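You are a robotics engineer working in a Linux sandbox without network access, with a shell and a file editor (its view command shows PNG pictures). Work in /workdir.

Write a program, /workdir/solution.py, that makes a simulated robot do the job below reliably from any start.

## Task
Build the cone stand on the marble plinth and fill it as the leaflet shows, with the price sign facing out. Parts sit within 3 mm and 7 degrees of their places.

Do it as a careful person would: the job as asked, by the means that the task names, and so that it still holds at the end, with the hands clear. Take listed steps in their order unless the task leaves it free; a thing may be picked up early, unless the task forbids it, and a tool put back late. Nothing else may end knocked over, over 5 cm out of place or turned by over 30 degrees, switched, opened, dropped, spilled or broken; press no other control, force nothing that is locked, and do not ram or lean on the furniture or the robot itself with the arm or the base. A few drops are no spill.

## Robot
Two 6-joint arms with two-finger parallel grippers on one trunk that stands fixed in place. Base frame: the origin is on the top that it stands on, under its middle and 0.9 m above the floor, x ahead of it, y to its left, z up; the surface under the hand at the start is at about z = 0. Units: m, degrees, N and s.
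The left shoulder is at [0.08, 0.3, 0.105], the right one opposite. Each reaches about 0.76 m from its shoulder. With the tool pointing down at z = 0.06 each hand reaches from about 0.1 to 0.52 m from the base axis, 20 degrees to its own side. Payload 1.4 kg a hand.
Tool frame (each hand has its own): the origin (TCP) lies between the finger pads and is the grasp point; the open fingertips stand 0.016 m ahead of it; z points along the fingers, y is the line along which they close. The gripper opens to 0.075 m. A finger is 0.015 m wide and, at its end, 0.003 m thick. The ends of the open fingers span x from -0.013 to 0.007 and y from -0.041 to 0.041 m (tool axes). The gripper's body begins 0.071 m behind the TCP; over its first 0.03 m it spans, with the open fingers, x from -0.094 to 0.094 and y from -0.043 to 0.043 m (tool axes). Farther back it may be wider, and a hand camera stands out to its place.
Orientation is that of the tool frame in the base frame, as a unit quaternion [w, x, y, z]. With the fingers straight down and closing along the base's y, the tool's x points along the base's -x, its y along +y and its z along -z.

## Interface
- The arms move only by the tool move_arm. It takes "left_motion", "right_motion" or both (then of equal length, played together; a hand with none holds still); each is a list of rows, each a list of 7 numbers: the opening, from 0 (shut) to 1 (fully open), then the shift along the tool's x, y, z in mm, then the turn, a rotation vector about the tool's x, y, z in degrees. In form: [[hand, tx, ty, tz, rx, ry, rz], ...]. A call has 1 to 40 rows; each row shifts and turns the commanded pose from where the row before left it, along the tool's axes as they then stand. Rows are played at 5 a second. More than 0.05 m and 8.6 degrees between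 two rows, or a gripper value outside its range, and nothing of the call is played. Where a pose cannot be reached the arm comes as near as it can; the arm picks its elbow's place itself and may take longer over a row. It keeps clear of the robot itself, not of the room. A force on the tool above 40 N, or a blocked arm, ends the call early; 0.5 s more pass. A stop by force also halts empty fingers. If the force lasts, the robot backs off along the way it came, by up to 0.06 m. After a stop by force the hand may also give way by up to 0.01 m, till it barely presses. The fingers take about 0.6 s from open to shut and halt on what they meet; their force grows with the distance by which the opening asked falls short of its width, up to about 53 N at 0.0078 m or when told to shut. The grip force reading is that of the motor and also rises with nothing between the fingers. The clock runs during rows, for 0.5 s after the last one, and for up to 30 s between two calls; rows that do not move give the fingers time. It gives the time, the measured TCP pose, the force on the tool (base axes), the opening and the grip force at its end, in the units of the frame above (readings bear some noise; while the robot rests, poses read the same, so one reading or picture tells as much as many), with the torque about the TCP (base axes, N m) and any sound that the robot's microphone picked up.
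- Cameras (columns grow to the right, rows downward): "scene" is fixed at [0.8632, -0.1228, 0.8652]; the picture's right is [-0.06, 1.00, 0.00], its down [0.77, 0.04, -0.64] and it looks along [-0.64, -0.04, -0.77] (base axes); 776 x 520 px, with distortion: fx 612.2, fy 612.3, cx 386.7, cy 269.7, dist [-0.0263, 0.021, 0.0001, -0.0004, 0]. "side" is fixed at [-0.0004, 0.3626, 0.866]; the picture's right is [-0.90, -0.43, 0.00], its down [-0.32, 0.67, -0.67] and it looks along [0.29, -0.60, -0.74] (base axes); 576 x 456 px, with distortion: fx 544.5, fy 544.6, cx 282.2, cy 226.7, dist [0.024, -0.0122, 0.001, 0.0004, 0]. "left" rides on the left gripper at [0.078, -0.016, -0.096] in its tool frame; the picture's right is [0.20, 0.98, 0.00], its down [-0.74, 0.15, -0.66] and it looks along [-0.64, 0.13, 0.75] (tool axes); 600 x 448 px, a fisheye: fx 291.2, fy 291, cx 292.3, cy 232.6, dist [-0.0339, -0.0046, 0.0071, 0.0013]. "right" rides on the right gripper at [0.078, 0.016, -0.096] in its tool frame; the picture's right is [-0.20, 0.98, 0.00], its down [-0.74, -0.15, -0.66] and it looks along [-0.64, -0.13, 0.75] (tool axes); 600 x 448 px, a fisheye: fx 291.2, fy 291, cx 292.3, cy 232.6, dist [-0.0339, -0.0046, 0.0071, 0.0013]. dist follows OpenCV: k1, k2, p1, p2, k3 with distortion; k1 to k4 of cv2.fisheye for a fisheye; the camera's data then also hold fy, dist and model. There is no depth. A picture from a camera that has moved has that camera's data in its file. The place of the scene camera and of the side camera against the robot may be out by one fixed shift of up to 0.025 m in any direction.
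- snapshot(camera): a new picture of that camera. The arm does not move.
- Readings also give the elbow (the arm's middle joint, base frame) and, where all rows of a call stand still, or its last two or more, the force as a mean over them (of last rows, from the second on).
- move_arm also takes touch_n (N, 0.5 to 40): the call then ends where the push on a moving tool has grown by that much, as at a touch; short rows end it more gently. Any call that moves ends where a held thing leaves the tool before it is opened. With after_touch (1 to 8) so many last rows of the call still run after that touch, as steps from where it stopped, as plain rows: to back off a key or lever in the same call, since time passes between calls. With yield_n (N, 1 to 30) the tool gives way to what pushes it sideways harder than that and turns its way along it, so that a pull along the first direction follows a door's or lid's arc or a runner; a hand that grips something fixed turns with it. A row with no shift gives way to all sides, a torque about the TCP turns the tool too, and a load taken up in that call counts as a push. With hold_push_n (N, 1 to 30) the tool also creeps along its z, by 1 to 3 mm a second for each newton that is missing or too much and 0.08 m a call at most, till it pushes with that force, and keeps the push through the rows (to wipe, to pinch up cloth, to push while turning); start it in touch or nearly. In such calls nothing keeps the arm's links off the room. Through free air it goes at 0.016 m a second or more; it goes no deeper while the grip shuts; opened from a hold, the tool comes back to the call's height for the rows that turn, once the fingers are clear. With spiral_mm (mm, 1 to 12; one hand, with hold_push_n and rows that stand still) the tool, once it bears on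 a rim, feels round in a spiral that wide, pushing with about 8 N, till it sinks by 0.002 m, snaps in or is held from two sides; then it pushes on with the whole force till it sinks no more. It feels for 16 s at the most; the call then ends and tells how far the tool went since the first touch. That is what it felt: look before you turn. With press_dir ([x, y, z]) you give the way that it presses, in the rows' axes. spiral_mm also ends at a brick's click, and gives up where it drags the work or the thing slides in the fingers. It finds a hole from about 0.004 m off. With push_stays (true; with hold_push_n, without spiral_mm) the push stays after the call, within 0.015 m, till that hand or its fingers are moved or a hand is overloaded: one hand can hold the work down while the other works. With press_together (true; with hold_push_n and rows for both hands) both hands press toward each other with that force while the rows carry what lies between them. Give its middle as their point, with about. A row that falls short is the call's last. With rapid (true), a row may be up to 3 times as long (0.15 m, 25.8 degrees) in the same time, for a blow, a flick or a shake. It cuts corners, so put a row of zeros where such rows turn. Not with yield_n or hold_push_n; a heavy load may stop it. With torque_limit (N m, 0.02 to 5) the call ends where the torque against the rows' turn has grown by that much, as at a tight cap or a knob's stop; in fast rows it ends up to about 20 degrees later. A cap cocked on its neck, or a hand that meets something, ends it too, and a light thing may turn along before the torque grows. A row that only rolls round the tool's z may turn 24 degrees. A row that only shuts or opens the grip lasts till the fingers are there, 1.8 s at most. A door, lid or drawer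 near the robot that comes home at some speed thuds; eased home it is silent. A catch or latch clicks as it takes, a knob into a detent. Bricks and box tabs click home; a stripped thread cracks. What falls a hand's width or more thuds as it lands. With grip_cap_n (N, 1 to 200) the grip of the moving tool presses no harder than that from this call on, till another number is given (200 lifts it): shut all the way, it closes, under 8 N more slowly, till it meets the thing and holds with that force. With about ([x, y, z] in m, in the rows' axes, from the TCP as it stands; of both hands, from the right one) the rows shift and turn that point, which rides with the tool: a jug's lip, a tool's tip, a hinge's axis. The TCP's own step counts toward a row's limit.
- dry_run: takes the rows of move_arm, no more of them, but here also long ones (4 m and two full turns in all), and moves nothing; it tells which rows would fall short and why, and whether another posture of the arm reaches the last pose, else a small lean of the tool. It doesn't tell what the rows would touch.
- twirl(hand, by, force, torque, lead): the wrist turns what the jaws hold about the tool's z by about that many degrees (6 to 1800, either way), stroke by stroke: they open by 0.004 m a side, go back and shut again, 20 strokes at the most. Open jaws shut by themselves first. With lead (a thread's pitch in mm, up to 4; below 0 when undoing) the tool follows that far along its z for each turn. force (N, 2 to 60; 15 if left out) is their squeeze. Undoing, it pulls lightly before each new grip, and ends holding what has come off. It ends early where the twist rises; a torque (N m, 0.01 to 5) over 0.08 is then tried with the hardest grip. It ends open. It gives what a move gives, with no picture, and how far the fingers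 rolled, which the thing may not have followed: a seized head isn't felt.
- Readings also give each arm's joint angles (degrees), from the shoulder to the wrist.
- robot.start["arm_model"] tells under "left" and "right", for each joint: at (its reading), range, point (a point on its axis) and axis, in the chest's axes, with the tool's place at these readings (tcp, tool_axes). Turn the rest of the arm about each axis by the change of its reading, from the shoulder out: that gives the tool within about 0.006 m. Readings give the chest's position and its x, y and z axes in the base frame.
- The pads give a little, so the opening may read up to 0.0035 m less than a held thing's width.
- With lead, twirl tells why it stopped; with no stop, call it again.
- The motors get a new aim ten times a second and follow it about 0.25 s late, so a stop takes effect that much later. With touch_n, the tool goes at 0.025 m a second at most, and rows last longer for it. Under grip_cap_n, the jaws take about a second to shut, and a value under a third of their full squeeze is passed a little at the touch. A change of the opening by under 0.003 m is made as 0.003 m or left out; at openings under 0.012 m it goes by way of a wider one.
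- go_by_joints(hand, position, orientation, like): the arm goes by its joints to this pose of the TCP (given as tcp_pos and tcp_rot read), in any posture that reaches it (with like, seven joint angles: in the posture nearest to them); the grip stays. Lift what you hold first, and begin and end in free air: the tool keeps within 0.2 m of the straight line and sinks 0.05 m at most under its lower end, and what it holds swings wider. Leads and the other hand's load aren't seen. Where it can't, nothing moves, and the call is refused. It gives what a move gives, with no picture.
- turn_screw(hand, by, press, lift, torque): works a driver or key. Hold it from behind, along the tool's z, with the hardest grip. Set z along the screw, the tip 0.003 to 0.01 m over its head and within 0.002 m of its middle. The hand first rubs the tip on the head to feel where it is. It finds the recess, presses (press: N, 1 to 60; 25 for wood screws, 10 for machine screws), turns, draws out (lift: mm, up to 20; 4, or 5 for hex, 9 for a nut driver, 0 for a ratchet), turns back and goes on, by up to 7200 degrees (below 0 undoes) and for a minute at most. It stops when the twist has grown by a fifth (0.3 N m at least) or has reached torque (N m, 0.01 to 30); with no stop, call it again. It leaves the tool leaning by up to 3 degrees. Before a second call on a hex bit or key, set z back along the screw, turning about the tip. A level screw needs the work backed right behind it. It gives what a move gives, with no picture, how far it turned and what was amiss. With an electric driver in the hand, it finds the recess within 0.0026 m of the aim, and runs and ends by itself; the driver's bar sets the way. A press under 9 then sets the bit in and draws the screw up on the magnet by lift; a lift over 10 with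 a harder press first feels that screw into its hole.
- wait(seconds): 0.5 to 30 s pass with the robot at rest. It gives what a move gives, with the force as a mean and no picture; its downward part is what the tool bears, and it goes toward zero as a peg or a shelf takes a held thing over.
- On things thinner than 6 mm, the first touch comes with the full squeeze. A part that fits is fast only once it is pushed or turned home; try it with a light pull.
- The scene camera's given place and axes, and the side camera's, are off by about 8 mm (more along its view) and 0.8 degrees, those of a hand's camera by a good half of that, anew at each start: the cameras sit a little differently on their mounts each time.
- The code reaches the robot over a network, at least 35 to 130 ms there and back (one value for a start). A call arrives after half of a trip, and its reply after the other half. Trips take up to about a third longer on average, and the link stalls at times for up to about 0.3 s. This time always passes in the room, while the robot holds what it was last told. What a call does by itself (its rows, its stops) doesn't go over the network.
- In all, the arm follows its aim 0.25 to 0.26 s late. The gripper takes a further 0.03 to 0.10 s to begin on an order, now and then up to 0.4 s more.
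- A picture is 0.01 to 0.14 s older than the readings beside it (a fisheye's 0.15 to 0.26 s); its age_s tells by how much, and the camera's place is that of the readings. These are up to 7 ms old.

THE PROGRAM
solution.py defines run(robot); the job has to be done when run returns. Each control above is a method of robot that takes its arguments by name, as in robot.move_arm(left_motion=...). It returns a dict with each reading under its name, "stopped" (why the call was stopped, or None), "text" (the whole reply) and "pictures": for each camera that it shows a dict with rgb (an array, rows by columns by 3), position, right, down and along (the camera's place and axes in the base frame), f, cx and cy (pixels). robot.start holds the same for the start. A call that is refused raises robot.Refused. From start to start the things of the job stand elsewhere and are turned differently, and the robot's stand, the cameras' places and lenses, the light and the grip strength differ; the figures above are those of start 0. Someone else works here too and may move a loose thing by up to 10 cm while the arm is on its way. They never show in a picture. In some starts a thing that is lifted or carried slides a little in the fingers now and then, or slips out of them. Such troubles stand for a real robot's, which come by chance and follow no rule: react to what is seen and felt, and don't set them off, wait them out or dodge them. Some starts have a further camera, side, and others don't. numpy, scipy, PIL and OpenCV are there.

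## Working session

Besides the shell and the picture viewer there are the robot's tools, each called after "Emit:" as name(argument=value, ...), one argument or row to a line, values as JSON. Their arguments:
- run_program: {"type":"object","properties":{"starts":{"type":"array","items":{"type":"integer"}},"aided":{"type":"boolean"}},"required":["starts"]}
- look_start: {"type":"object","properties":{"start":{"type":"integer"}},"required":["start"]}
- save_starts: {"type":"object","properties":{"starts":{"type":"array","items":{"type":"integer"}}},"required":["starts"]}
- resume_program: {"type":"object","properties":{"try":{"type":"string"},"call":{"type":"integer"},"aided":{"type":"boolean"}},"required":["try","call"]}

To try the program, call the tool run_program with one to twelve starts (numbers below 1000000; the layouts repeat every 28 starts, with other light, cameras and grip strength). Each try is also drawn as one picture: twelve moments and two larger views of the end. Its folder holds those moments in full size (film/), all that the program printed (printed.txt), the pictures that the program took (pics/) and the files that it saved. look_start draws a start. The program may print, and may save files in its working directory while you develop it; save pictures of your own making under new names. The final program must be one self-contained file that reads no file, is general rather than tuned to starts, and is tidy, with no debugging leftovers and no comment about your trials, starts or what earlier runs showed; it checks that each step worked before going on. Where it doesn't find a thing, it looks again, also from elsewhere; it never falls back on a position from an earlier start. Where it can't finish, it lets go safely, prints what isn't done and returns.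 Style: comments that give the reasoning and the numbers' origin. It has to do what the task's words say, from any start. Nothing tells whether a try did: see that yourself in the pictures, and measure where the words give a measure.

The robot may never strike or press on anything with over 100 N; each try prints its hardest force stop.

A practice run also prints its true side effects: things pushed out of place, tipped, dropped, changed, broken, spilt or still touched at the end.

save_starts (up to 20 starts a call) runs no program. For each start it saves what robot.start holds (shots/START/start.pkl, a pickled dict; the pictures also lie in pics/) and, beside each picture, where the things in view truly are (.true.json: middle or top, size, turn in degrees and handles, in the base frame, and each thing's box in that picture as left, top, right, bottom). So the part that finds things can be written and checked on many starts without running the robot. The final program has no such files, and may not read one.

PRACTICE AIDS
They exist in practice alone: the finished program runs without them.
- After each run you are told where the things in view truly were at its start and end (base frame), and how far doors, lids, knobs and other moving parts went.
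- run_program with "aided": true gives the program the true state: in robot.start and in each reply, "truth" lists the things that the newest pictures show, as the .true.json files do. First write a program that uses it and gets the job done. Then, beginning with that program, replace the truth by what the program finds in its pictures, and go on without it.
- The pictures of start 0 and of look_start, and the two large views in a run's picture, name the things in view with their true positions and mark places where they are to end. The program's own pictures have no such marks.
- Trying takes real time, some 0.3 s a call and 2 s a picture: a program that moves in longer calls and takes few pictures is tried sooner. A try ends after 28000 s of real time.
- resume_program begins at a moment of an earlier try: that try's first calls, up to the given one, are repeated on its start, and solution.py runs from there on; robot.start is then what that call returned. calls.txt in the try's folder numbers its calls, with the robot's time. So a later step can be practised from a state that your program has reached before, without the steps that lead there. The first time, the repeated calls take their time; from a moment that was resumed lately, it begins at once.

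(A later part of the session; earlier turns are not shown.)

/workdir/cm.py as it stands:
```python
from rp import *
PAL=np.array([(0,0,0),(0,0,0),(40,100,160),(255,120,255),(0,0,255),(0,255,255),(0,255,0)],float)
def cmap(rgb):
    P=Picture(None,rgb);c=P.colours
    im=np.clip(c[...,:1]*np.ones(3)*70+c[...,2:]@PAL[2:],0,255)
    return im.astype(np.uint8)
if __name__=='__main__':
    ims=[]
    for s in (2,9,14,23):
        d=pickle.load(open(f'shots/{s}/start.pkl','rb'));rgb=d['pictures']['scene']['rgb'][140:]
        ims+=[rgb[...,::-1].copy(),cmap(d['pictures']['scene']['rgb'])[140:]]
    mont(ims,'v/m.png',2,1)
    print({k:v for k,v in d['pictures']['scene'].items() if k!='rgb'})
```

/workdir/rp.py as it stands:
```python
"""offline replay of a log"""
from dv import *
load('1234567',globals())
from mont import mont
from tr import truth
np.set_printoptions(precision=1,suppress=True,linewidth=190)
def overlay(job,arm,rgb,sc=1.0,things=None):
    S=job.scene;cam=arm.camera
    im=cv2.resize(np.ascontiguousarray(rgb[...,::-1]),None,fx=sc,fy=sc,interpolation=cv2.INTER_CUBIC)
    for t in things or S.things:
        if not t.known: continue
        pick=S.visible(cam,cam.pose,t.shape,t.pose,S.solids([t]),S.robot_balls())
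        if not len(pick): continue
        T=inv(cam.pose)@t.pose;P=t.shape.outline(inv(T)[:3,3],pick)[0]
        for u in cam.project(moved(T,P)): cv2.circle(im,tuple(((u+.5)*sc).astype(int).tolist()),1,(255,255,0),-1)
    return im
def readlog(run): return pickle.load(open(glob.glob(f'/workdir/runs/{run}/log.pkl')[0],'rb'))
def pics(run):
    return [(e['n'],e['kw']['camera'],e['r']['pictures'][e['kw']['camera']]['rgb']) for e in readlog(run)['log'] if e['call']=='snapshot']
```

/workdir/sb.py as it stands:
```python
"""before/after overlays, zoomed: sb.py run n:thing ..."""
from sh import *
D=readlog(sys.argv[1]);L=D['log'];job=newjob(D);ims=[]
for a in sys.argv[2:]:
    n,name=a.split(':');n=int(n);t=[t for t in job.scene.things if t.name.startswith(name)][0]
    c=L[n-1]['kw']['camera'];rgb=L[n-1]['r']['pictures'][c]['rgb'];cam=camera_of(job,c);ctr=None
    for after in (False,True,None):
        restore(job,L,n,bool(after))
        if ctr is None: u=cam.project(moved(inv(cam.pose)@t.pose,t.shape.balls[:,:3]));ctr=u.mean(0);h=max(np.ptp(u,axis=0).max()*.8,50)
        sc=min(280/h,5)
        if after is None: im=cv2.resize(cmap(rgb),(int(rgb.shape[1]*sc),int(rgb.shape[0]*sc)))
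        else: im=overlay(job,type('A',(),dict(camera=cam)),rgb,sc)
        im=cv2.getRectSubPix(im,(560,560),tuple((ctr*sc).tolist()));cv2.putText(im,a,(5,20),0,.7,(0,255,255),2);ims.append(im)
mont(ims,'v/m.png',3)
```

View /workdir/v/m.png

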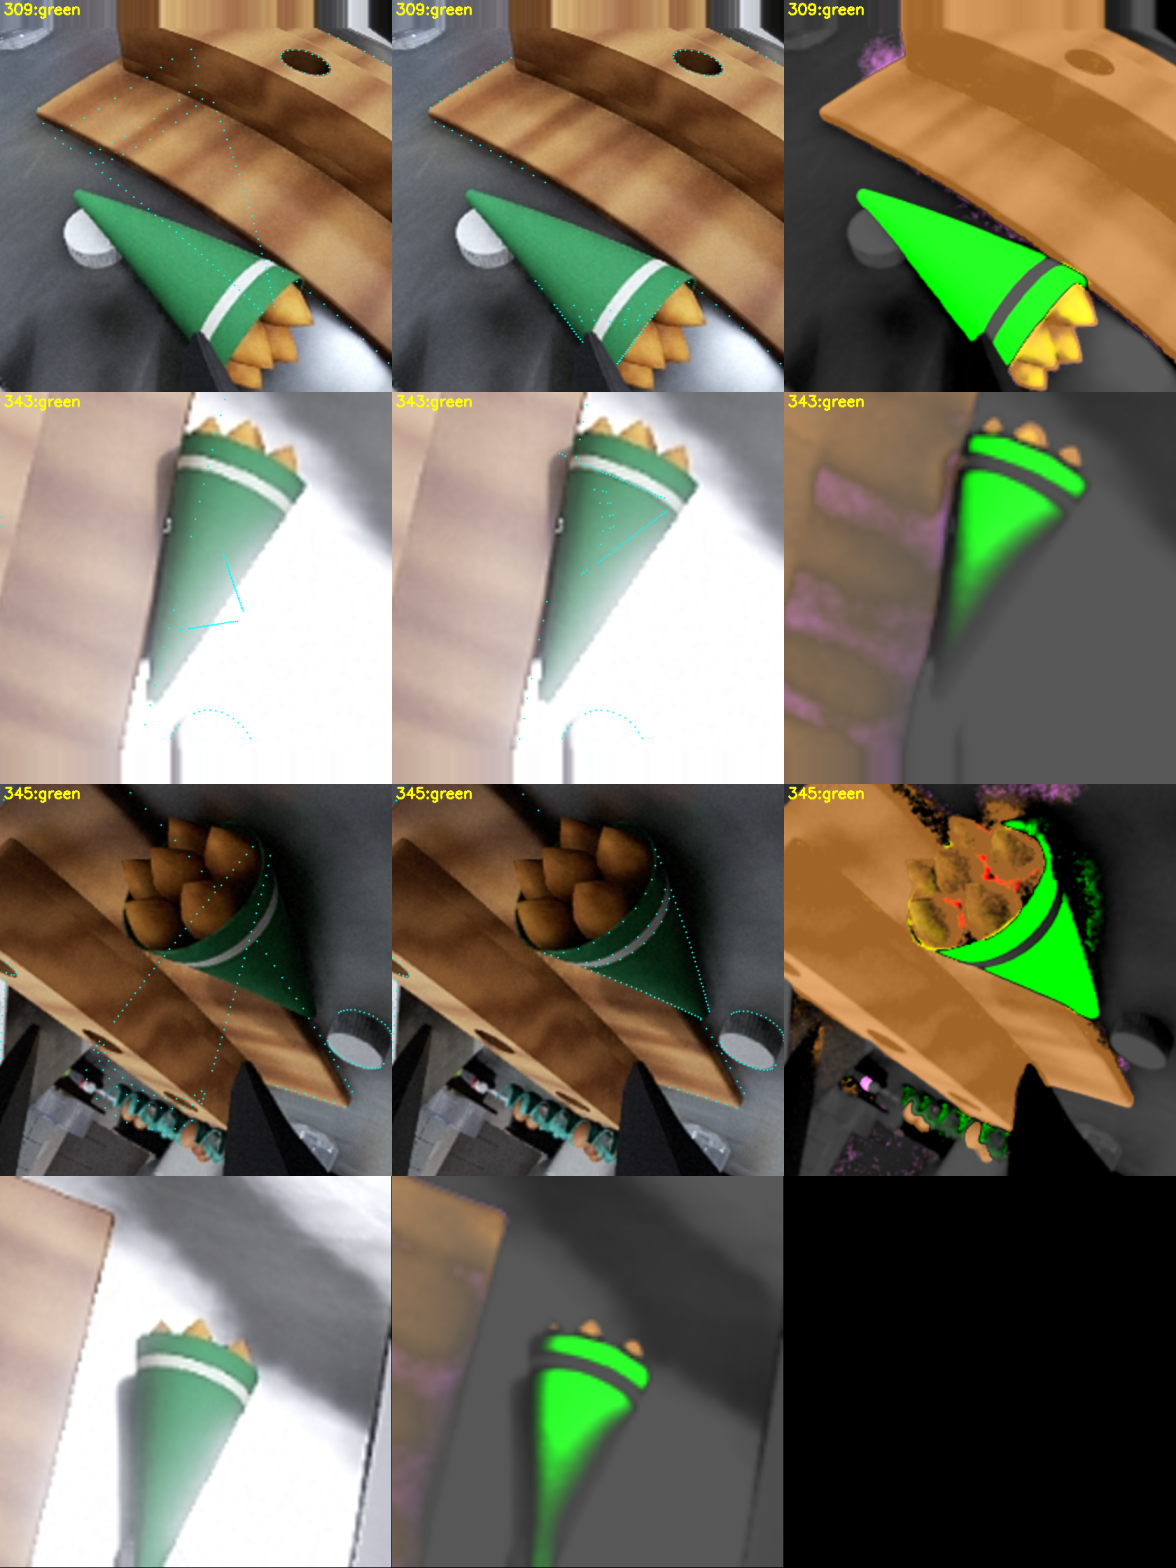

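```bash
cd /workdir && sed -n '190,266p' runs/012_start200/printed.txt | cut -c1-220
```

```text
#409 1306s look r prsi+95/115(2)
#409 1306s plan price sign 7.5 right direct 0s
#409 1306s PICK price sign right at [ 420.1 -597.9   37. ] grasp [-9.   0.  36.6] y [0. 1. 0.] z [ 0.5  0.  -0.9] w 6.0 tool z [ 0.1 -0.5 -0.9] lift 28
#413 1321s look r prsi+59/71(1)
#416 1324s look r prsi+58/67(2)
#419 1327s look r prsi+50/65(0)
#422 1332s look r prsi+45/52(1) local [10.1 -0.2 35.3] | slid [-0.  0.  0.  0.  0. -0.] sd [1.  0.9 0.9 0.4 1.2 0.4]
#422 1332s   held gap 4.8 grip 53
#422 1332s plan price sign 7.8 right direct 0s
#422 1332s PLACE price sign goal [ 226.5 -227.4   34.4] release 7
#426 1358s look r pl+23/27(1) prsi+32/53(8) | slid [-0.3 -0.5 -0.2 -0.9  1.3  0.3] sd [1.  0.3 1.1 0.4 1.8 0.4] at [ 1.8 -1.1 27.3 -1.3 -1.4 -0.1]
#426 1358s WATCH
#429 1372s look l pl+92/94(1) prsi?13/15(1) | slid [-0.3 -0.5 -0.2 -0.9  1.3  0.3] sd [1.  0.3 1.1 0.4 1.8 0.4] at [ 1.5 -0.7 27.5 -1.2 -1.3 -0.1]
#431 1374s look r pl+23/29(0) prsi+29/52(7)>39/51(64) | slid [-3.4  0.2  2.2 -2.8  7.2 -2.2] sd [1.7 0.3 2.6 0.4 3.2 0.4] at [-0.1 -0.1 30.2 -0.7 -6.2 -3. ]
#432 1374s look l pl+92/94(0) prsi?0/9(-1) | slid [-3.4  0.2  2.2 -2.8  7.2 -2.2] sd [1.7 0.3 2.6 0.4 3.2 0.4] at [-0.1 -0.1 30.2 -0.7 -6.2 -3. ]
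#434 1376s look r pl+20/27(1) prsi+41/51(7) | slid [-3.4  0.5  2.6 -3.   7.5 -2.7] sd [1.6 0.3 2.5 0.3 2.6 0.3] at [-0.2 -0.4 31.2  0.3 -0.  -0.7]
#435 1376s look l pl+91/94(0) prsi-6/20(16)>8/19(25)>9/19(24)>0/5(-1) | slid [-3.4  0.5  2.6 -3.   7.5 -2.7] sd [1.6 0.3 2.5 0.4 2.6 0.3] at [-0.2 -0.4 31.2  0.3 -0.  -0.7]
#438 1380s look r pl+16/23(0) prsi+44/50(3) | slid [-3.4  0.6  2.9 -3.1  7.8 -3. ] sd [1.6 0.3 2.4 0.3 2.3 0.3] at [ 0.1  0.  17.2 -0.1 -0.1 -0.1]
#439 1380s look l pl+89/93(0) prsi+20/23(3) | slid [-1.5  0.9 -1.7 -2.7  4.6 -3.1] sd [0.6 0.2 0.6 0.3 1.1 0.3] at [ 1.8 -0.2 13.8  0.1  3.1 -0. ]
#444 1385s look r pl+18/24(0) prsi+48/52(2) | slid [-1.4  0.9 -1.7 -2.8  4.6 -3.2] sd [0.6 0.2 0.6 0.2 1.1 0.3] at [ 0.9 -0.  16.9  0.  -0.3 -0.3]
#445 1385s look l pl+90/92(1) prsi+17/22(2) | slid [-1.1  0.9 -1.5 -2.8  3.9 -3.2] sd [0.5 0.2 0.5 0.2 0.9 0.3] at [ 0.5 -0.  17.2 -0.   0.5 -0.3]
#448 1388s look r pl+22/31(0) prsi+46/51(1) | slid [-1.   1.  -1.4 -2.8  4.1 -3.3] sd [0.8 0.2 0.8 0.3 1.6 0.3] at [-0.3 -1.7 10.9 -0.3 -0.1 -0.1]
#449 1388s look l pl+92/92(0) prsi+20/20(3) | slid [-0.2  0.9 -2.  -2.8  2.5 -3.3] sd [0.6 0.2 0.6 0.3 1.1 0.3] at [-0.4 -1.7 10.6 -0.3  1.4 -0. ]
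#452 1392s look r pl+25/30(0) prsi+45/52(1) | slid [-0.4  1.  -2.  -2.8  2.7 -3.4] sd [0.6 0.2 0.6 0.3 1.  0.2] at [ 0.1  0.1 29.9  0.   0.2 -0.1]
#453 1392s look l pl+93/94(0) prsi?12/14(0) | slid [-0.4  1.  -2.  -2.8  2.8 -3.4] sd [0.6 0.2 0.6 0.3 1.  0.3] at [ 0.1  0.1 29.9  0.   0.2 -0.1]
#459 1398s look r pl+22/26(0) prsi+47/52(1) | slid [-0.4  1.  -2.  -2.8  2.8 -3.5] sd [0.6 0.2 0.6 0.2 1.  0.2] at [ 0.4  0.1 17.5 -0.  -0.1 -0.1]
#460 1398s look l pl+91/93(0) prsi+20/22(1) | slid [-0.3  1.  -1.8 -2.8  2.6 -3.4] sd [0.5 0.2 0.5 0.2 0.8 0.2] at [ 0.3  0.1 17.7 -0.1  0.  -0.1]
#463 1402s look r pl+20/26(0) prsi+40/43(1) | slid [-0.4  1.1 -1.7 -2.8  3.  -3.6] sd [0.7 0.2 0.8 0.3 1.6 0.3] at [-0.2  1.5 11.8  0.5 -0.2 -0.2]
#464 1402s look l pl+88/90(0) prsi+19/20(1) | slid [ 0.2  1.  -2.1 -2.8  1.9 -3.5] sd [0.5 0.2 0.5 0.3 1.  0.3] at [-0.3  1.5 11.6  0.5  0.8 -0.1]
#467 1406s look r pl+23/30(0) prsi+45/52(1) | slid [-0.1  1.1 -2.1 -2.8  2.1 -3.6] sd [0.6 0.2 0.6 0.3 1.  0.2] at [-0.1 -0.2 28.8  0.2  0.2 -0.4]
#468 1406s look l pl+93/94(2) prsi?11/14(0) | slid [-0.1  1.1 -2.1 -2.8  2.1 -3.6] sd [0.6 0.2 0.6 0.3 1.  0.2] at [-0.2 -0.2 28.8  0.2  0.2 -0.4]
#471 1409s look r pl+20/27(0) prsi+48/52(0) | slid [-0.1  1.1 -2.1 -2.8  2.2 -3.6] sd [0.6 0.2 0.6 0.2 1.  0.2] at [-0.  -0.6 16.8 -0.1 -0.2  0.1]
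#472 1409s look l pl+93/93(1) prsi+18/21(1) | slid [-0.1  1.1 -1.9 -2.8  2.2 -3.6] sd [0.5 0.2 0.4 0.2 0.8 0.2] at [-0.1 -0.6 17.  -0.1 -0.2  0.1]
   #474 TEXT ['the right tool went since the first touch: [-0.0006, 0.0004, -0.0011]']
#476 1429s look r pl+38/44(1) prsi+39/48(1) | slid [-0.2  1.2 -1.8 -2.9  2.4 -3.7] sd [0.7 0.2 0.8 0.3 1.6 0.3] at [ 0.6  1.4 11.8  4.1 -6.5 -0.2]
#477 1429s look l pl+85/88(0) prsi+21/22(2) | slid [ 0.2  1.1 -1.6 -2.9  1.5 -3.6] sd [0.5 0.2 0.5 0.3 1.  0.3] at [ 0.2  1.4 12.1  4.  -5.6 -0.2]
#481 1435s look r pl+24/30(0) prsi+44/52(0) | slid [ 0.   1.2 -1.6 -2.9  1.7 -3.7] sd [0.6 0.2 0.5 0.2 0.9 0.2] at [-1.1 -0.4 29.  -0.2  0.2 -0.3]
#482 1435s look l pl+92/95(0) prsi?7/13(0) | slid [ 0.   1.2 -1.6 -2.9  1.7 -3.7] sd [0.6 0.2 0.6 0.3 1.  0.2] at [-1.2 -0.4 29.1 -0.2  0.2 -0.3]
#486 1439s look r pl+20/28(0) prsi+50/52(0) | slid [ 0.   1.2 -1.6 -2.9  1.8 -3.7] sd [0.6 0.2 0.5 0.2 0.9 0.2] at [-0.  -0.8 16.4 -0.2 -0.1  0.2]
#487 1439s look l pl+91/94(0) prsi+19/21(1) | slid [ 0.1  1.2 -1.5 -2.9  1.6 -3.7] sd [0.5 0.2 0.4 0.2 0.8 0.2] at [-0.1 -0.8 16.5 -0.2  0.1  0.2]
   #489 TEXT ['the right tool went since the first touch: [-0.0006, 0.0009, -0.0011]']
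#491 1459s look r pl+39/44(2) prsi+42/51(0) yeco?17/40(1)>20/41(1) | slid [ 0.   1.2 -1.4 -2.8  1.8 -3.7] sd [0.7 0.2 0.8 0.3 1.5 0.3] at [-0.8  1.5 12.5  5.8 -9.7  0.1]
#492 1459s look l pl+84/88(1) prsi+20/24(3) | slid [ 0.7  1.2 -1.6 -2.8  0.5 -3.7] sd [0.5 0.2 0.5 0.3 1.  0.3] at [-1.1  1.5 12.4  5.7 -8.3  0.2]
#497 1466s look r pl+26/32(0) prsi+45/52(1) | slid [ 0.5  1.2 -1.6 -2.8  0.7 -3.7] sd [0.6 0.2 0.5 0.2 0.9 0.2] at [ 0.8 -0.2 29.5 -0.3 -0.3 -0.1]
#498 1466s look l pl+91/95(1) prsi?11/14(0) | slid [ 0.5  1.2 -1.5 -2.8  0.7 -3.7] sd [0.6 0.2 0.5 0.3 1.  0.2] at [ 0.7 -0.2 29.5 -0.3 -0.3 -0.1]
#504 1473s look r pl+22/30(0) prsi+48/52(0) | slid [ 0.5  1.3 -1.5 -2.8  0.7 -3.8] sd [0.6 0.2 0.5 0.2 0.9 0.2] at [-0.5 -0.1 15.6 -0.1  0.2  0.3]
#505 1473s look l pl+90/93(0) prsi+18/22(1) | slid [ 0.5  1.3 -1.5 -2.8  0.7 -3.8] sd [0.5 0.2 0.4 0.2 0.8 0.2] at [-0.5 -0.1 15.7 -0.1  0.2  0.3]
   #507 TEXT ['the right tool went since the first touch: [-0.0005, 0.0006, -0.001]']
#509 1494s look r pl+39/52(7) prsi+41/51(0) yeco?24/46(1)>27/46(2) | slid [ 0.6  1.3 -1.5 -2.8  0.9 -3.8] sd [0.7 0.2 0.7 0.3 1.5 0.3] at [ -3.    1.9  12.8   8.  -11.8   0.1]
#510 1494s look l pl+86/88(2) prsi+19/25(2) | slid [ 1.2  1.2 -1.5 -2.8 -0.1 -3.7] sd [0.5 0.2 0.5 0.3 0.9 0.3] at [ -3.3   1.8  12.8   8.  -10.7   0.1]
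#512 !! the price sign does not go into its place
#512 1498s plan price sign 12.4 right direct 1s
#512 1498s PLACE price sign goal [ 226.5 -227.7   34.4] release 7
   #515 TEXT ['right hand out of reach, approached as far as the arm can: row 2 (row 2: joint 6 at its end (1 is at the shoulder); short by 0.013 m and 0.0 degrees)']
#516 !! the right arm stopped on its way: out of reach
#516 1517s plan price sign 10.3 right via 2s
#516 1517s PLACE price sign stopover [325.6 116.7  72.2] release 0
#521 1552s look r cobo+129/131(2) prsi?17/52(5)>28/45(25)>16/30(43)>0/0(-1) | slid [ 1.2  1.2 -1.5 -2.8 -0.1 -3.7] sd [1.6 0.6 1.6 0.6 3.2 0.5]
#521 1552s WATCH
#524 1563s look l pl+75/76(1) prsi+73/82(5) | slid [ 1.9  1.1 -1.  -2.9 -2.8 -3.2] sd [0.5 0.6 0.5 0.4 0.5 0.5]
#527 1565s look r cobo+121/127(2) prsi+40/52(7) | slid [ 1.9  1.  -1.1 -3.5 -2.9 -3.1] sd [0.7 0.5 0.6 0.3 0.5 0.3]
#528 1565s look l pl+79/81(1) cobo+127/149(1) prsi+76/82(3) | slid [ 1.8  1.  -1.2 -3.4 -2.8 -2.9] sd [0.5 0.5 0.4 0.3 0.4 0.3]
#530 1567s look r cobo+118/125(1) prsi+40/52(4) | slid [ 1.9  1.  -1.2 -3.7 -2.9 -3. ] sd [0.7 0.5 0.6 0.3 0.4 0.3]
#531 1567s look l pl+69/69(1) cobo+122/143(1) prsi+72/83(4) | slid [ 1.6  1.  -1.3 -3.6 -2.5 -2.9] sd [0.5 0.4 0.4 0.3 0.4 0.3]
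#534 1572s look r cobo+106/119(0) prsi+28/40(4) | slid [ 2.   0.7 -1.4 -4.  -3.  -3. ] sd [0.9 0.6 0.8 0.3 1.5 0.3]
#535 1572s look l pl+56/56(1) cobo+123/146(1) prsi+53/66(3) | slid [ 2.   0.7 -1.5 -4.  -3.4 -2.9] sd [0.5 0.5 0.4 0.3 0.5 0.3]
#540 1586s look r prsi-18/72(6)>17/62(36)>12/88(57)
#545 1616s look l pl+20/20(0) prsi+69/69(4)
#545 1616s plan price sign 7.3 left direct 0s
#545 1616s PICK price sign left at [324.7 118.3  72.1] grasp [-9.   0.  36.6] y [0. 1. 0.] z [ 0.5  0.  -0.9] w 6.0 tool z [ 0.5  0.2 -0.9] lift 28
#549 1630s look l prsi+93/116(6)
#551 1632s look l prsi+80/112(2)
#553 1634s look l prsi+82/99(1)
#556 1638s look l prsi+71/84(1) local [11.5 -0.1 36.2] | slid [0. 0. 0. 0. 0. 0.] sd [1.  0.6 0.8 0.4 1.  0.4]
#556 1638s   held gap 4.8 grip 54
#556 1638s plan price sign 3.8 left direct 0s
#556 1638s PLACE price sign goal [ 226.6 -227.6   34.5] release 7
```

```bash
cd /workdir && grep -nE '!!|PICK|plan|sits|DET|TEXT|WATCH' runs/012_start214/printed.txt | cut -c1-200; awk '/PICK price/{c++} c>=2' runs/012_start214/printed.txt | head -50 | cut -c1-220
```

```text
1:#6 32s look s DET[pl [178.9 -33.7  -0. ] 122/143] DET[le [ 500.4 -220.     0. ] 111/126] DET[reco [421.3 276.2  26.2] 89/95] DET[yeco [511.3 254.7  16.5] 81/85]
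3:#12 64s look l DET[grco [521.2 112.9  26.7] 54/60] DET[boca [382.8 308.9  -0. ] 32/40]
4:#14 72s look l pl+170/170(1) grco+23/84(8)>57/60(748) DET[pabo [ 293.8 -464.    -0. ] 87/101] DET[cobo [440.2 153.6  -0. ] 151/159]
26:#66 308s look l pl+170/170(0) grco?14/85(1)>8/53(9) DET[grco [515.8 102.3  20.8] 60/63]
29:#73 340s plan second upright 0.0 right direct 0s
30:#73 340s PICK second upright right at [ 214.  -540.2   54.5] grasp [ 0.  0. 27.] y [0. 1. 0.] z [ 0.  0. -1.] w 6.0 tool z [ 0. -0. -1.] lift 28
36:#83 355s plan second upright 0.0 right direct 0s
42:#99 388s WATCH
52:#121 443s sits second upright True [ 0.2 -0.3 -1.1 -0.2 -0.3  0.3]
54:#124 454s plan first upright 0.2 right direct 0s
55:#124 454s PICK first upright right at [ 304.3 -532.9   55. ] grasp [-0.8  0.  26.9] y [0. 1. 0.] z [ 0.3  0.  -1. ] w 6.0 tool z [ 0.3  0.  -1. ] lift 28
61:#137 476s plan first upright 0.2 right direct 0s
69:#157 543s sits first upright True [-0.7  0.1 -0.4 -0.1 -0.1  0.6]
71:#161 564s plan shelf 0.0 right direct 0s
72:#161 564s PICK shelf right at [ 283.3 -413.2   28.6] grasp [-0.8  0.   2.9] y [0. 1. 0.] z [ 0.3  0.  -1. ] w 57.0 tool z [ 0.3  0.  -1. ] lift 28
78:#172 581s plan shelf 0.0 right direct 0s
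86:#187 618s sits shelf True [-0.2 -0.5  0.1 -0.  -0.   0.2]
88:#192 641s plan yellow cone 3.4 left via 1s
89:#192 641s PICK yellow cone left at [497.8 263.9  27.4] grasp [ 2.9  0.  33.2] y [-0. -1. -0.] z [-1.   0.   0.3] w 53.0 tool z [ 0.5 -0.1 -0.9] lift 28
95:#203 660s plan yellow cone 3.5 left via 1s
102:#222 724s plan yellow cone 0.1 right direct 1s
103:#222 724s PICK yellow cone right at [ 317.9 -174.8   17.5] grasp [ 2.1  0.  36.1] y [-0. -1. -0.] z [-0.7  0.  -0.7] w 55.0 tool z [ 0.   0.6 -0.8] lift 28
109:#233 747s plan yellow cone 0.1 right direct 1s
116:#247 784s sits yellow cone True [-0.1 -0.  -0.  -0.1 -0.1 -0. ]
118:#252 810s plan red cone 1.1 left direct 1s
119:#252 810s PICK red cone left at [421.  283.7  26.3] grasp [ 2.6  0.  45.5] y [0. 1. 0.] z [-0.9  0.  -0.5] w 55.0 tool z [ 0.4  0.1 -0.9] lift 28
125:#264 829s plan red cone 0.3 left direct 1s
132:#279 871s sits red cone False [ -5.7   1.6  10.8 -10.1 -13.4   0. ]
133:#279 !! the red cone has not stayed in its place
135:#282 885s plan green cone 0.4 right direct 1s
136:#282 885s PICK green cone right at [514.4 108.7  27. ] grasp [ 2.1  0.  36.1] y [0. 1. 0.] z [-0.7  0.  -0.7] w 54.0 tool z [ 0.5  0.2 -0.8] lift 28
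142:#299 936s plan green cone 0.1 right direct 1s
151:#321 1012s sits green cone False [-4.3 -1.5 -0.2  0.4 -3.5  0. ]
152:#321 !! the green cone has not stayed in its place
154:#328 1054s sits red cone False [ -6.4   1.   12.   -9.5 -14.1   0.1]
155:#328 1054s plan red cone 0.1 left direct 1s
156:#328 1054s PICK red cone left at [189.2  50.8  85.1] grasp [ 1.5  0.  36.6] y [-0. -1. -0.] z [-0.5  0.  -0.9] w 55.0 tool z [ 0.3 -0.4 -0.8] lift 90
162:#339 1080s plan red cone 0.0 left direct 1s
169:#351 1106s sits red cone True [ 0.3 -1.2 -0.2 -0.   0.4  0. ]
171:#356 1136s sits green cone True [-1.2 -0.5  0.1 -0.2 -0.2  0. ]
173:#359 1149s plan price sign 9.1 right via 0s
174:#359 1149s PICK price sign right at [ 392.4 -525.2   36.7] grasp [-0.8  0.  17.9] y [0. 1. 0.] z [ 0.3  0.  -1. ] w 6.0 tool z [ 0.  -0.3 -1. ] lift 28
180:#373 1171s plan price sign 9.1 right via 0s
183:#375 1179s WATCH
190:#389 1198s plan price sign 6.1 right direct 0s
191:#389 1198s PICK price sign right at [ 212.5 -538.8   35.4] grasp [ 0.   3.9 31.5] y [1. 0. 0.] z [ 0.  -0.3 -1. ] w 57.0 tool z [ 0.  -0.4 -0.9] lift 28
197:#400 1218s plan price sign 11.1 right via 0s
206:#424 1253s plan price sign 6.1 right direct 0s
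207:#424 1253s PICK price sign right at [ 393.1 -524.9   36.7] grasp [ 0.   3.9 31.5] y [1. 0. 0.] z [ 0.  -0.3 -1. ] w 57.0 tool z [ 0.3  0.  -1. ] lift 28
214:#439 1271s plan price sign 5.2 right direct 0s
217:#443 1297s WATCH
221:#455 1311s WATCH
226:#471 1327s WATCH
236:   #495 TEXT ['the right tool went since the first touch: [0.0004, 0.0, 0.0002]']
245:   #515 TEXT ['the right tool went since the first touch: [0.0003, 0.0001, 0.0002]']
256:#540 1464s sits price sign True [-0.3 -0.1  0.  -0.9 -0.6 -1.2]
#389 1198s PICK price sign right at [ 212.5 -538.8   35.4] grasp [ 0.   3.9 31.5] y [1. 0. 0.] z [ 0.  -0.3 -1. ] w 57.0 tool z [ 0.  -0.4 -0.9] lift 28
#392 1209s look r prsi+46/70(12)
#394 1211s look r prsi+52/73(15)
#397 1214s look r prsi+52/74(10)
#400 1218s look r prsi+71/73(8) local [ 2.8  0.2 31.7] | slid [ 0. -0. -0. -0. -0.  0.] sd [1.2 0.8 0.7 0.6 0.5 0.7]
#400 1218s   held gap 56.9 grip 56
#400 1218s plan price sign 11.1 right via 0s
#400 1218s PLACE price sign stopover [ 391.8 -524.4   36.1] release 0
#402 1227s look r pabo+41/44(2) prsi+69/74(1) | slid [-0.1 -0.3 -0.1 -0.4  0.1 -0.3] sd [0.7 1.3 0.8 0.6 0.5 0.6]
#404 1228s look r pabo+48/50(0) prsi+69/75(2) | slid [ 0.3 -0.5 -0.3 -0.7 -0.4 -0.4] sd [0.7 1.3 0.7 0.5 0.4 0.5]
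#412 1237s look r pabo+42/45(1) prsi+68/76(0) | slid [ 0.3 -0.5 -0.4 -0.7 -0.3 -0.5] sd [0.7 1.3 0.7 0.4 0.3 0.5]
#416 1240s look r pabo+44/44(1) prsi+67/76(0) | slid [ 0.4 -0.6 -0.5 -0.8 -0.2 -0.5] sd [0.7 1.3 0.6 0.4 0.3 0.5]
#419 1244s look r pabo+42/42(1) prsi+53/57(2) | slid [ 1.2 -0.5 -0.8 -0.8 -1.9 -0.5] sd [0.9 1.5 0.9 0.8 0.4 0.5]
#422 1248s look r prsi+71/75(1)
#424 1253s look r prsi+61/73(2)
#424 1253s plan price sign 6.1 right direct 0s
#424 1253s PICK price sign right at [ 393.1 -524.9   36.7] grasp [ 0.   3.9 31.5] y [1. 0. 0.] z [ 0.  -0.3 -1. ] w 57.0 tool z [ 0.3  0.  -1. ] lift 28
#427 1258s look r prsi+66/70(1)
#430 1261s look r prsi+68/73(0)
#433 1264s look r prsi+67/74(1)
#436 1266s look r prsi+69/74(0)
#439 1271s look r prsi+65/74(3) local [ 3.4 -0.4 29.2] | slid [-0. -0.  0. -0.  0.  0.] sd [0.8 1.5 0.8 0.6 0.5 0.7]
#439 1271s   held gap 56.9 grip 55
#439 1271s plan price sign 5.2 right direct 0s
#439 1271s PLACE price sign goal [137.9 -26.3  34.5] release 7
#443 1297s look r pl?13/16(1) prsi?0/0(-1) grco?28/51(4)>29/48(8) | slid [ 0.  0.  0.  0.  0. -0.] sd [0.5 1.2 1.2 2.2 0.6 0.7] at [ 1.  -3.3 29.6  0.1  0.1  0.2]
#443 1297s WATCH
#445 1299s look r pl?17/19(3) prsi?0/0(-1) grco?31/52(2)>32/48(6) | slid [ 0.  0.  0.  0.  0. -0.] sd [0.5 1.2 1.2 2.3 0.6 0.7] at [ 0.3  0.  28.2 -0.1 -0.   0.2]
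#451 1305s look r pl+18/20(1) prsi?0/0(-1) | slid [ 0.  0.  0. -0.  0. -0.] sd [0.4 1.2 1.2 2.3 0.6 0.7] at [-0.5  0.1 16.5 -0.2  0.1  0. ]
#454 1308s look r pl+19/21(0) prsi?0/0(-1) grco+28/47(1)>34/44(1) | slid [ 0.  0.  0. -0.  0. -0.] sd [0.5 1.4 1.4 2.8 0.7 0.8] at [-0.  -0.6 11.5 -0.1  0.2  0.1]
#455 1311s WATCH
#456 1311s look r pl?17/18(1) prsi?0/0(-1) | slid [ 0.  0.  0. -0.  0. -0.] sd [0.5 1.4 1.4 2.8 0.7 0.8] at [-1.1 -0.5 27.1 -0.2  0.3  0.1]
#464 1319s look r pl+18/20(1) prsi?0/0(-1) | slid [ 0.  0.  0. -0. -0. -0.] sd [0.4 1.4 1.4 2.8 0.7 0.8] at [-0.1  1.1 16.2  0.3 -0.2 -0.1]
#467 1322s look r pl+19/20(0) prsi?0/0(-1) | slid [ 0.  0.  0. -0. -0. -0.] sd [0.4 1.4 1.4 2.8 0.7 0.8] at [ 0.1  0.  16.4  0.  -0.2  0.2]
#470 1325s look r pl+18/21(0) prsi?0/0(-1) | slid [ 0.  0.  0. -0.  0. -0.] sd [0.4 1.6 1.6 3.3 0.7 0.8] at [-0.  -1.4 10.  -0.2  0.2  0.2]
#471 1327s WATCH
#474 1342s look l pl+70/71(2) fiup+47/70(33)>65/69(72) prsi?0/0(-1) | slid [ 0.   0.   0.1 -0.   0.  -0. ] sd [1.4 2.  1.8 3.3 0.8 0.9] at [ 1.5 -1.  25.9 -0.3  0.1  0.2]
#476 1344s look r pl?16/19(0) prsi?0/0(-1) grco?20/49(4)>30/44(26) | slid [-0.   0.   0.1 -0.   0.  -0.1] sd [0.5 1.6 1.6 3.3 0.7 0.8] at [-3.1  0.4 31.5  0.1  0.9 -0.1]
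#477 1344s look l pl+71/73(0) prsi?0/0(-1) | slid [-0.   0.   0.1 -0.   0.  -0.1] sd [0.5 1.6 1.6 3.3 0.7 0.8] at [-3.1  0.4 31.5  0.1  0.9 -0.1]
#479 1346s look r pl?17/18(8) prsi?0/0(-1) grco?27/49(3)>28/47(15) | slid [-0.   0.   0.1 -0.  -0.  -0.1] sd [0.5 1.6 1.6 3.3 0.7 0.8] at [ 0.4 -0.7 31.1 -0.2 -0.1 -0.1]
#480 1346s look l pl+71/73(0) prsi?0/0(-1) | slid [-0.   0.   0.1 -0.   0.  -0.1] sd [0.5 1.6 1.6 3.3 0.7 0.8] at [ 0.4 -0.6 31.1 -0.3 -0.1 -0.1]
#488 1355s look r pl+19/20(0) prsi?0/0(-1) | slid [-0.   0.   0.1 -0.  -0.  -0.1] sd [0.4 1.6 1.6 3.3 0.7 0.8] at [ 1.6 -0.9 15.9 -0.3 -0.3 -0.1]
#489 1355s look l pl+70/73(1) prsi?0/0(-1) | slid [-0.   0.   0.1 -0.  -0.  -0.1] sd [0.4 1.6 1.6 3.3 0.7 0.8] at [ 1.6 -0.9 15.9 -0.3 -0.3 -0.1]
#492 1358s look r pl+18/21(1) prsi?0/0(-1) grco?28/47(1)>30/48(3) | slid [-0.   0.   0.1 -0.  -0.  -0.1] sd [0.4 1.6 1.6 3.3 0.7 0.8] at [ 0.2  0.1 16.8  0.2 -0.  -0. ]
#493 1358s look l pl+70/73(0) prsi?0/0(-1) | slid [-0.   0.   0.1 -0.  -0.  -0.1] sd [0.4 1.6 1.6 3.4 0.7 0.8] at [ 0.2  0.1 16.8  0.1 -0.  -0. ]
   #495 TEXT ['the right tool went since the first touch: [0.0004, 0.0, 0.0002]']
#497 1378s look r pl?18/18(0) prsi?0/0(-1) grco?26/45(12)>28/39(26) | slid [-0.   0.   0.1 -0.   0.  -0.1] sd [0.5 1.8 1.8 3.7 0.8 0.9] at [-4.8  1.2 12.6  1.6  4.3 -1.5]
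#498 1378s look l pl+72/73(1) prsi?0/0(-1) | slid [-0.   0.   0.1 -0.   0.  -0.1] sd [0.5 1.8 1.8 3.7 0.8 0.9] at [-4.7  1.2 12.7  1.6  4.3 -1.5]
#501 1382s look r pl?16/18(0) prsi?0/0(-1) grco?17/47(7)>29/43(27) | slid [-0.   0.   0.1 -0.  -0.  -0.1] sd [0.5 1.8 1.8 3.7 0.8 0.8] at [-1.9 -0.1 30.4  0.   0.4 -0. ]
#502 1382s look l pl+71/73(1) prsi?0/0(-1) | slid [-0.   0.   0.1 -0.  -0.  -0.1] sd [0.5 1.8 1.8 3.8 0.8 0.9] at [-1.9 -0.1 30.4  0.   0.4 -0. ]
```

```bash
cd /workdir && export OMP_NUM_THREADS=1 OPENBLAS_NUM_THREADS=1; python sb.py 012_start200 422:price 426:price 521:price;  python -c "
import cv2;m=cv2.imread('/workdir/v/m.png');cv2.imwrite('/workdir/v/m1.png',cv2.resize(m,None,fx=.85,fy=.85,interpolation=cv2.INTER_AREA))"; python sh.py 012_start214 439 443 474 279
```

```text
(no output)
```

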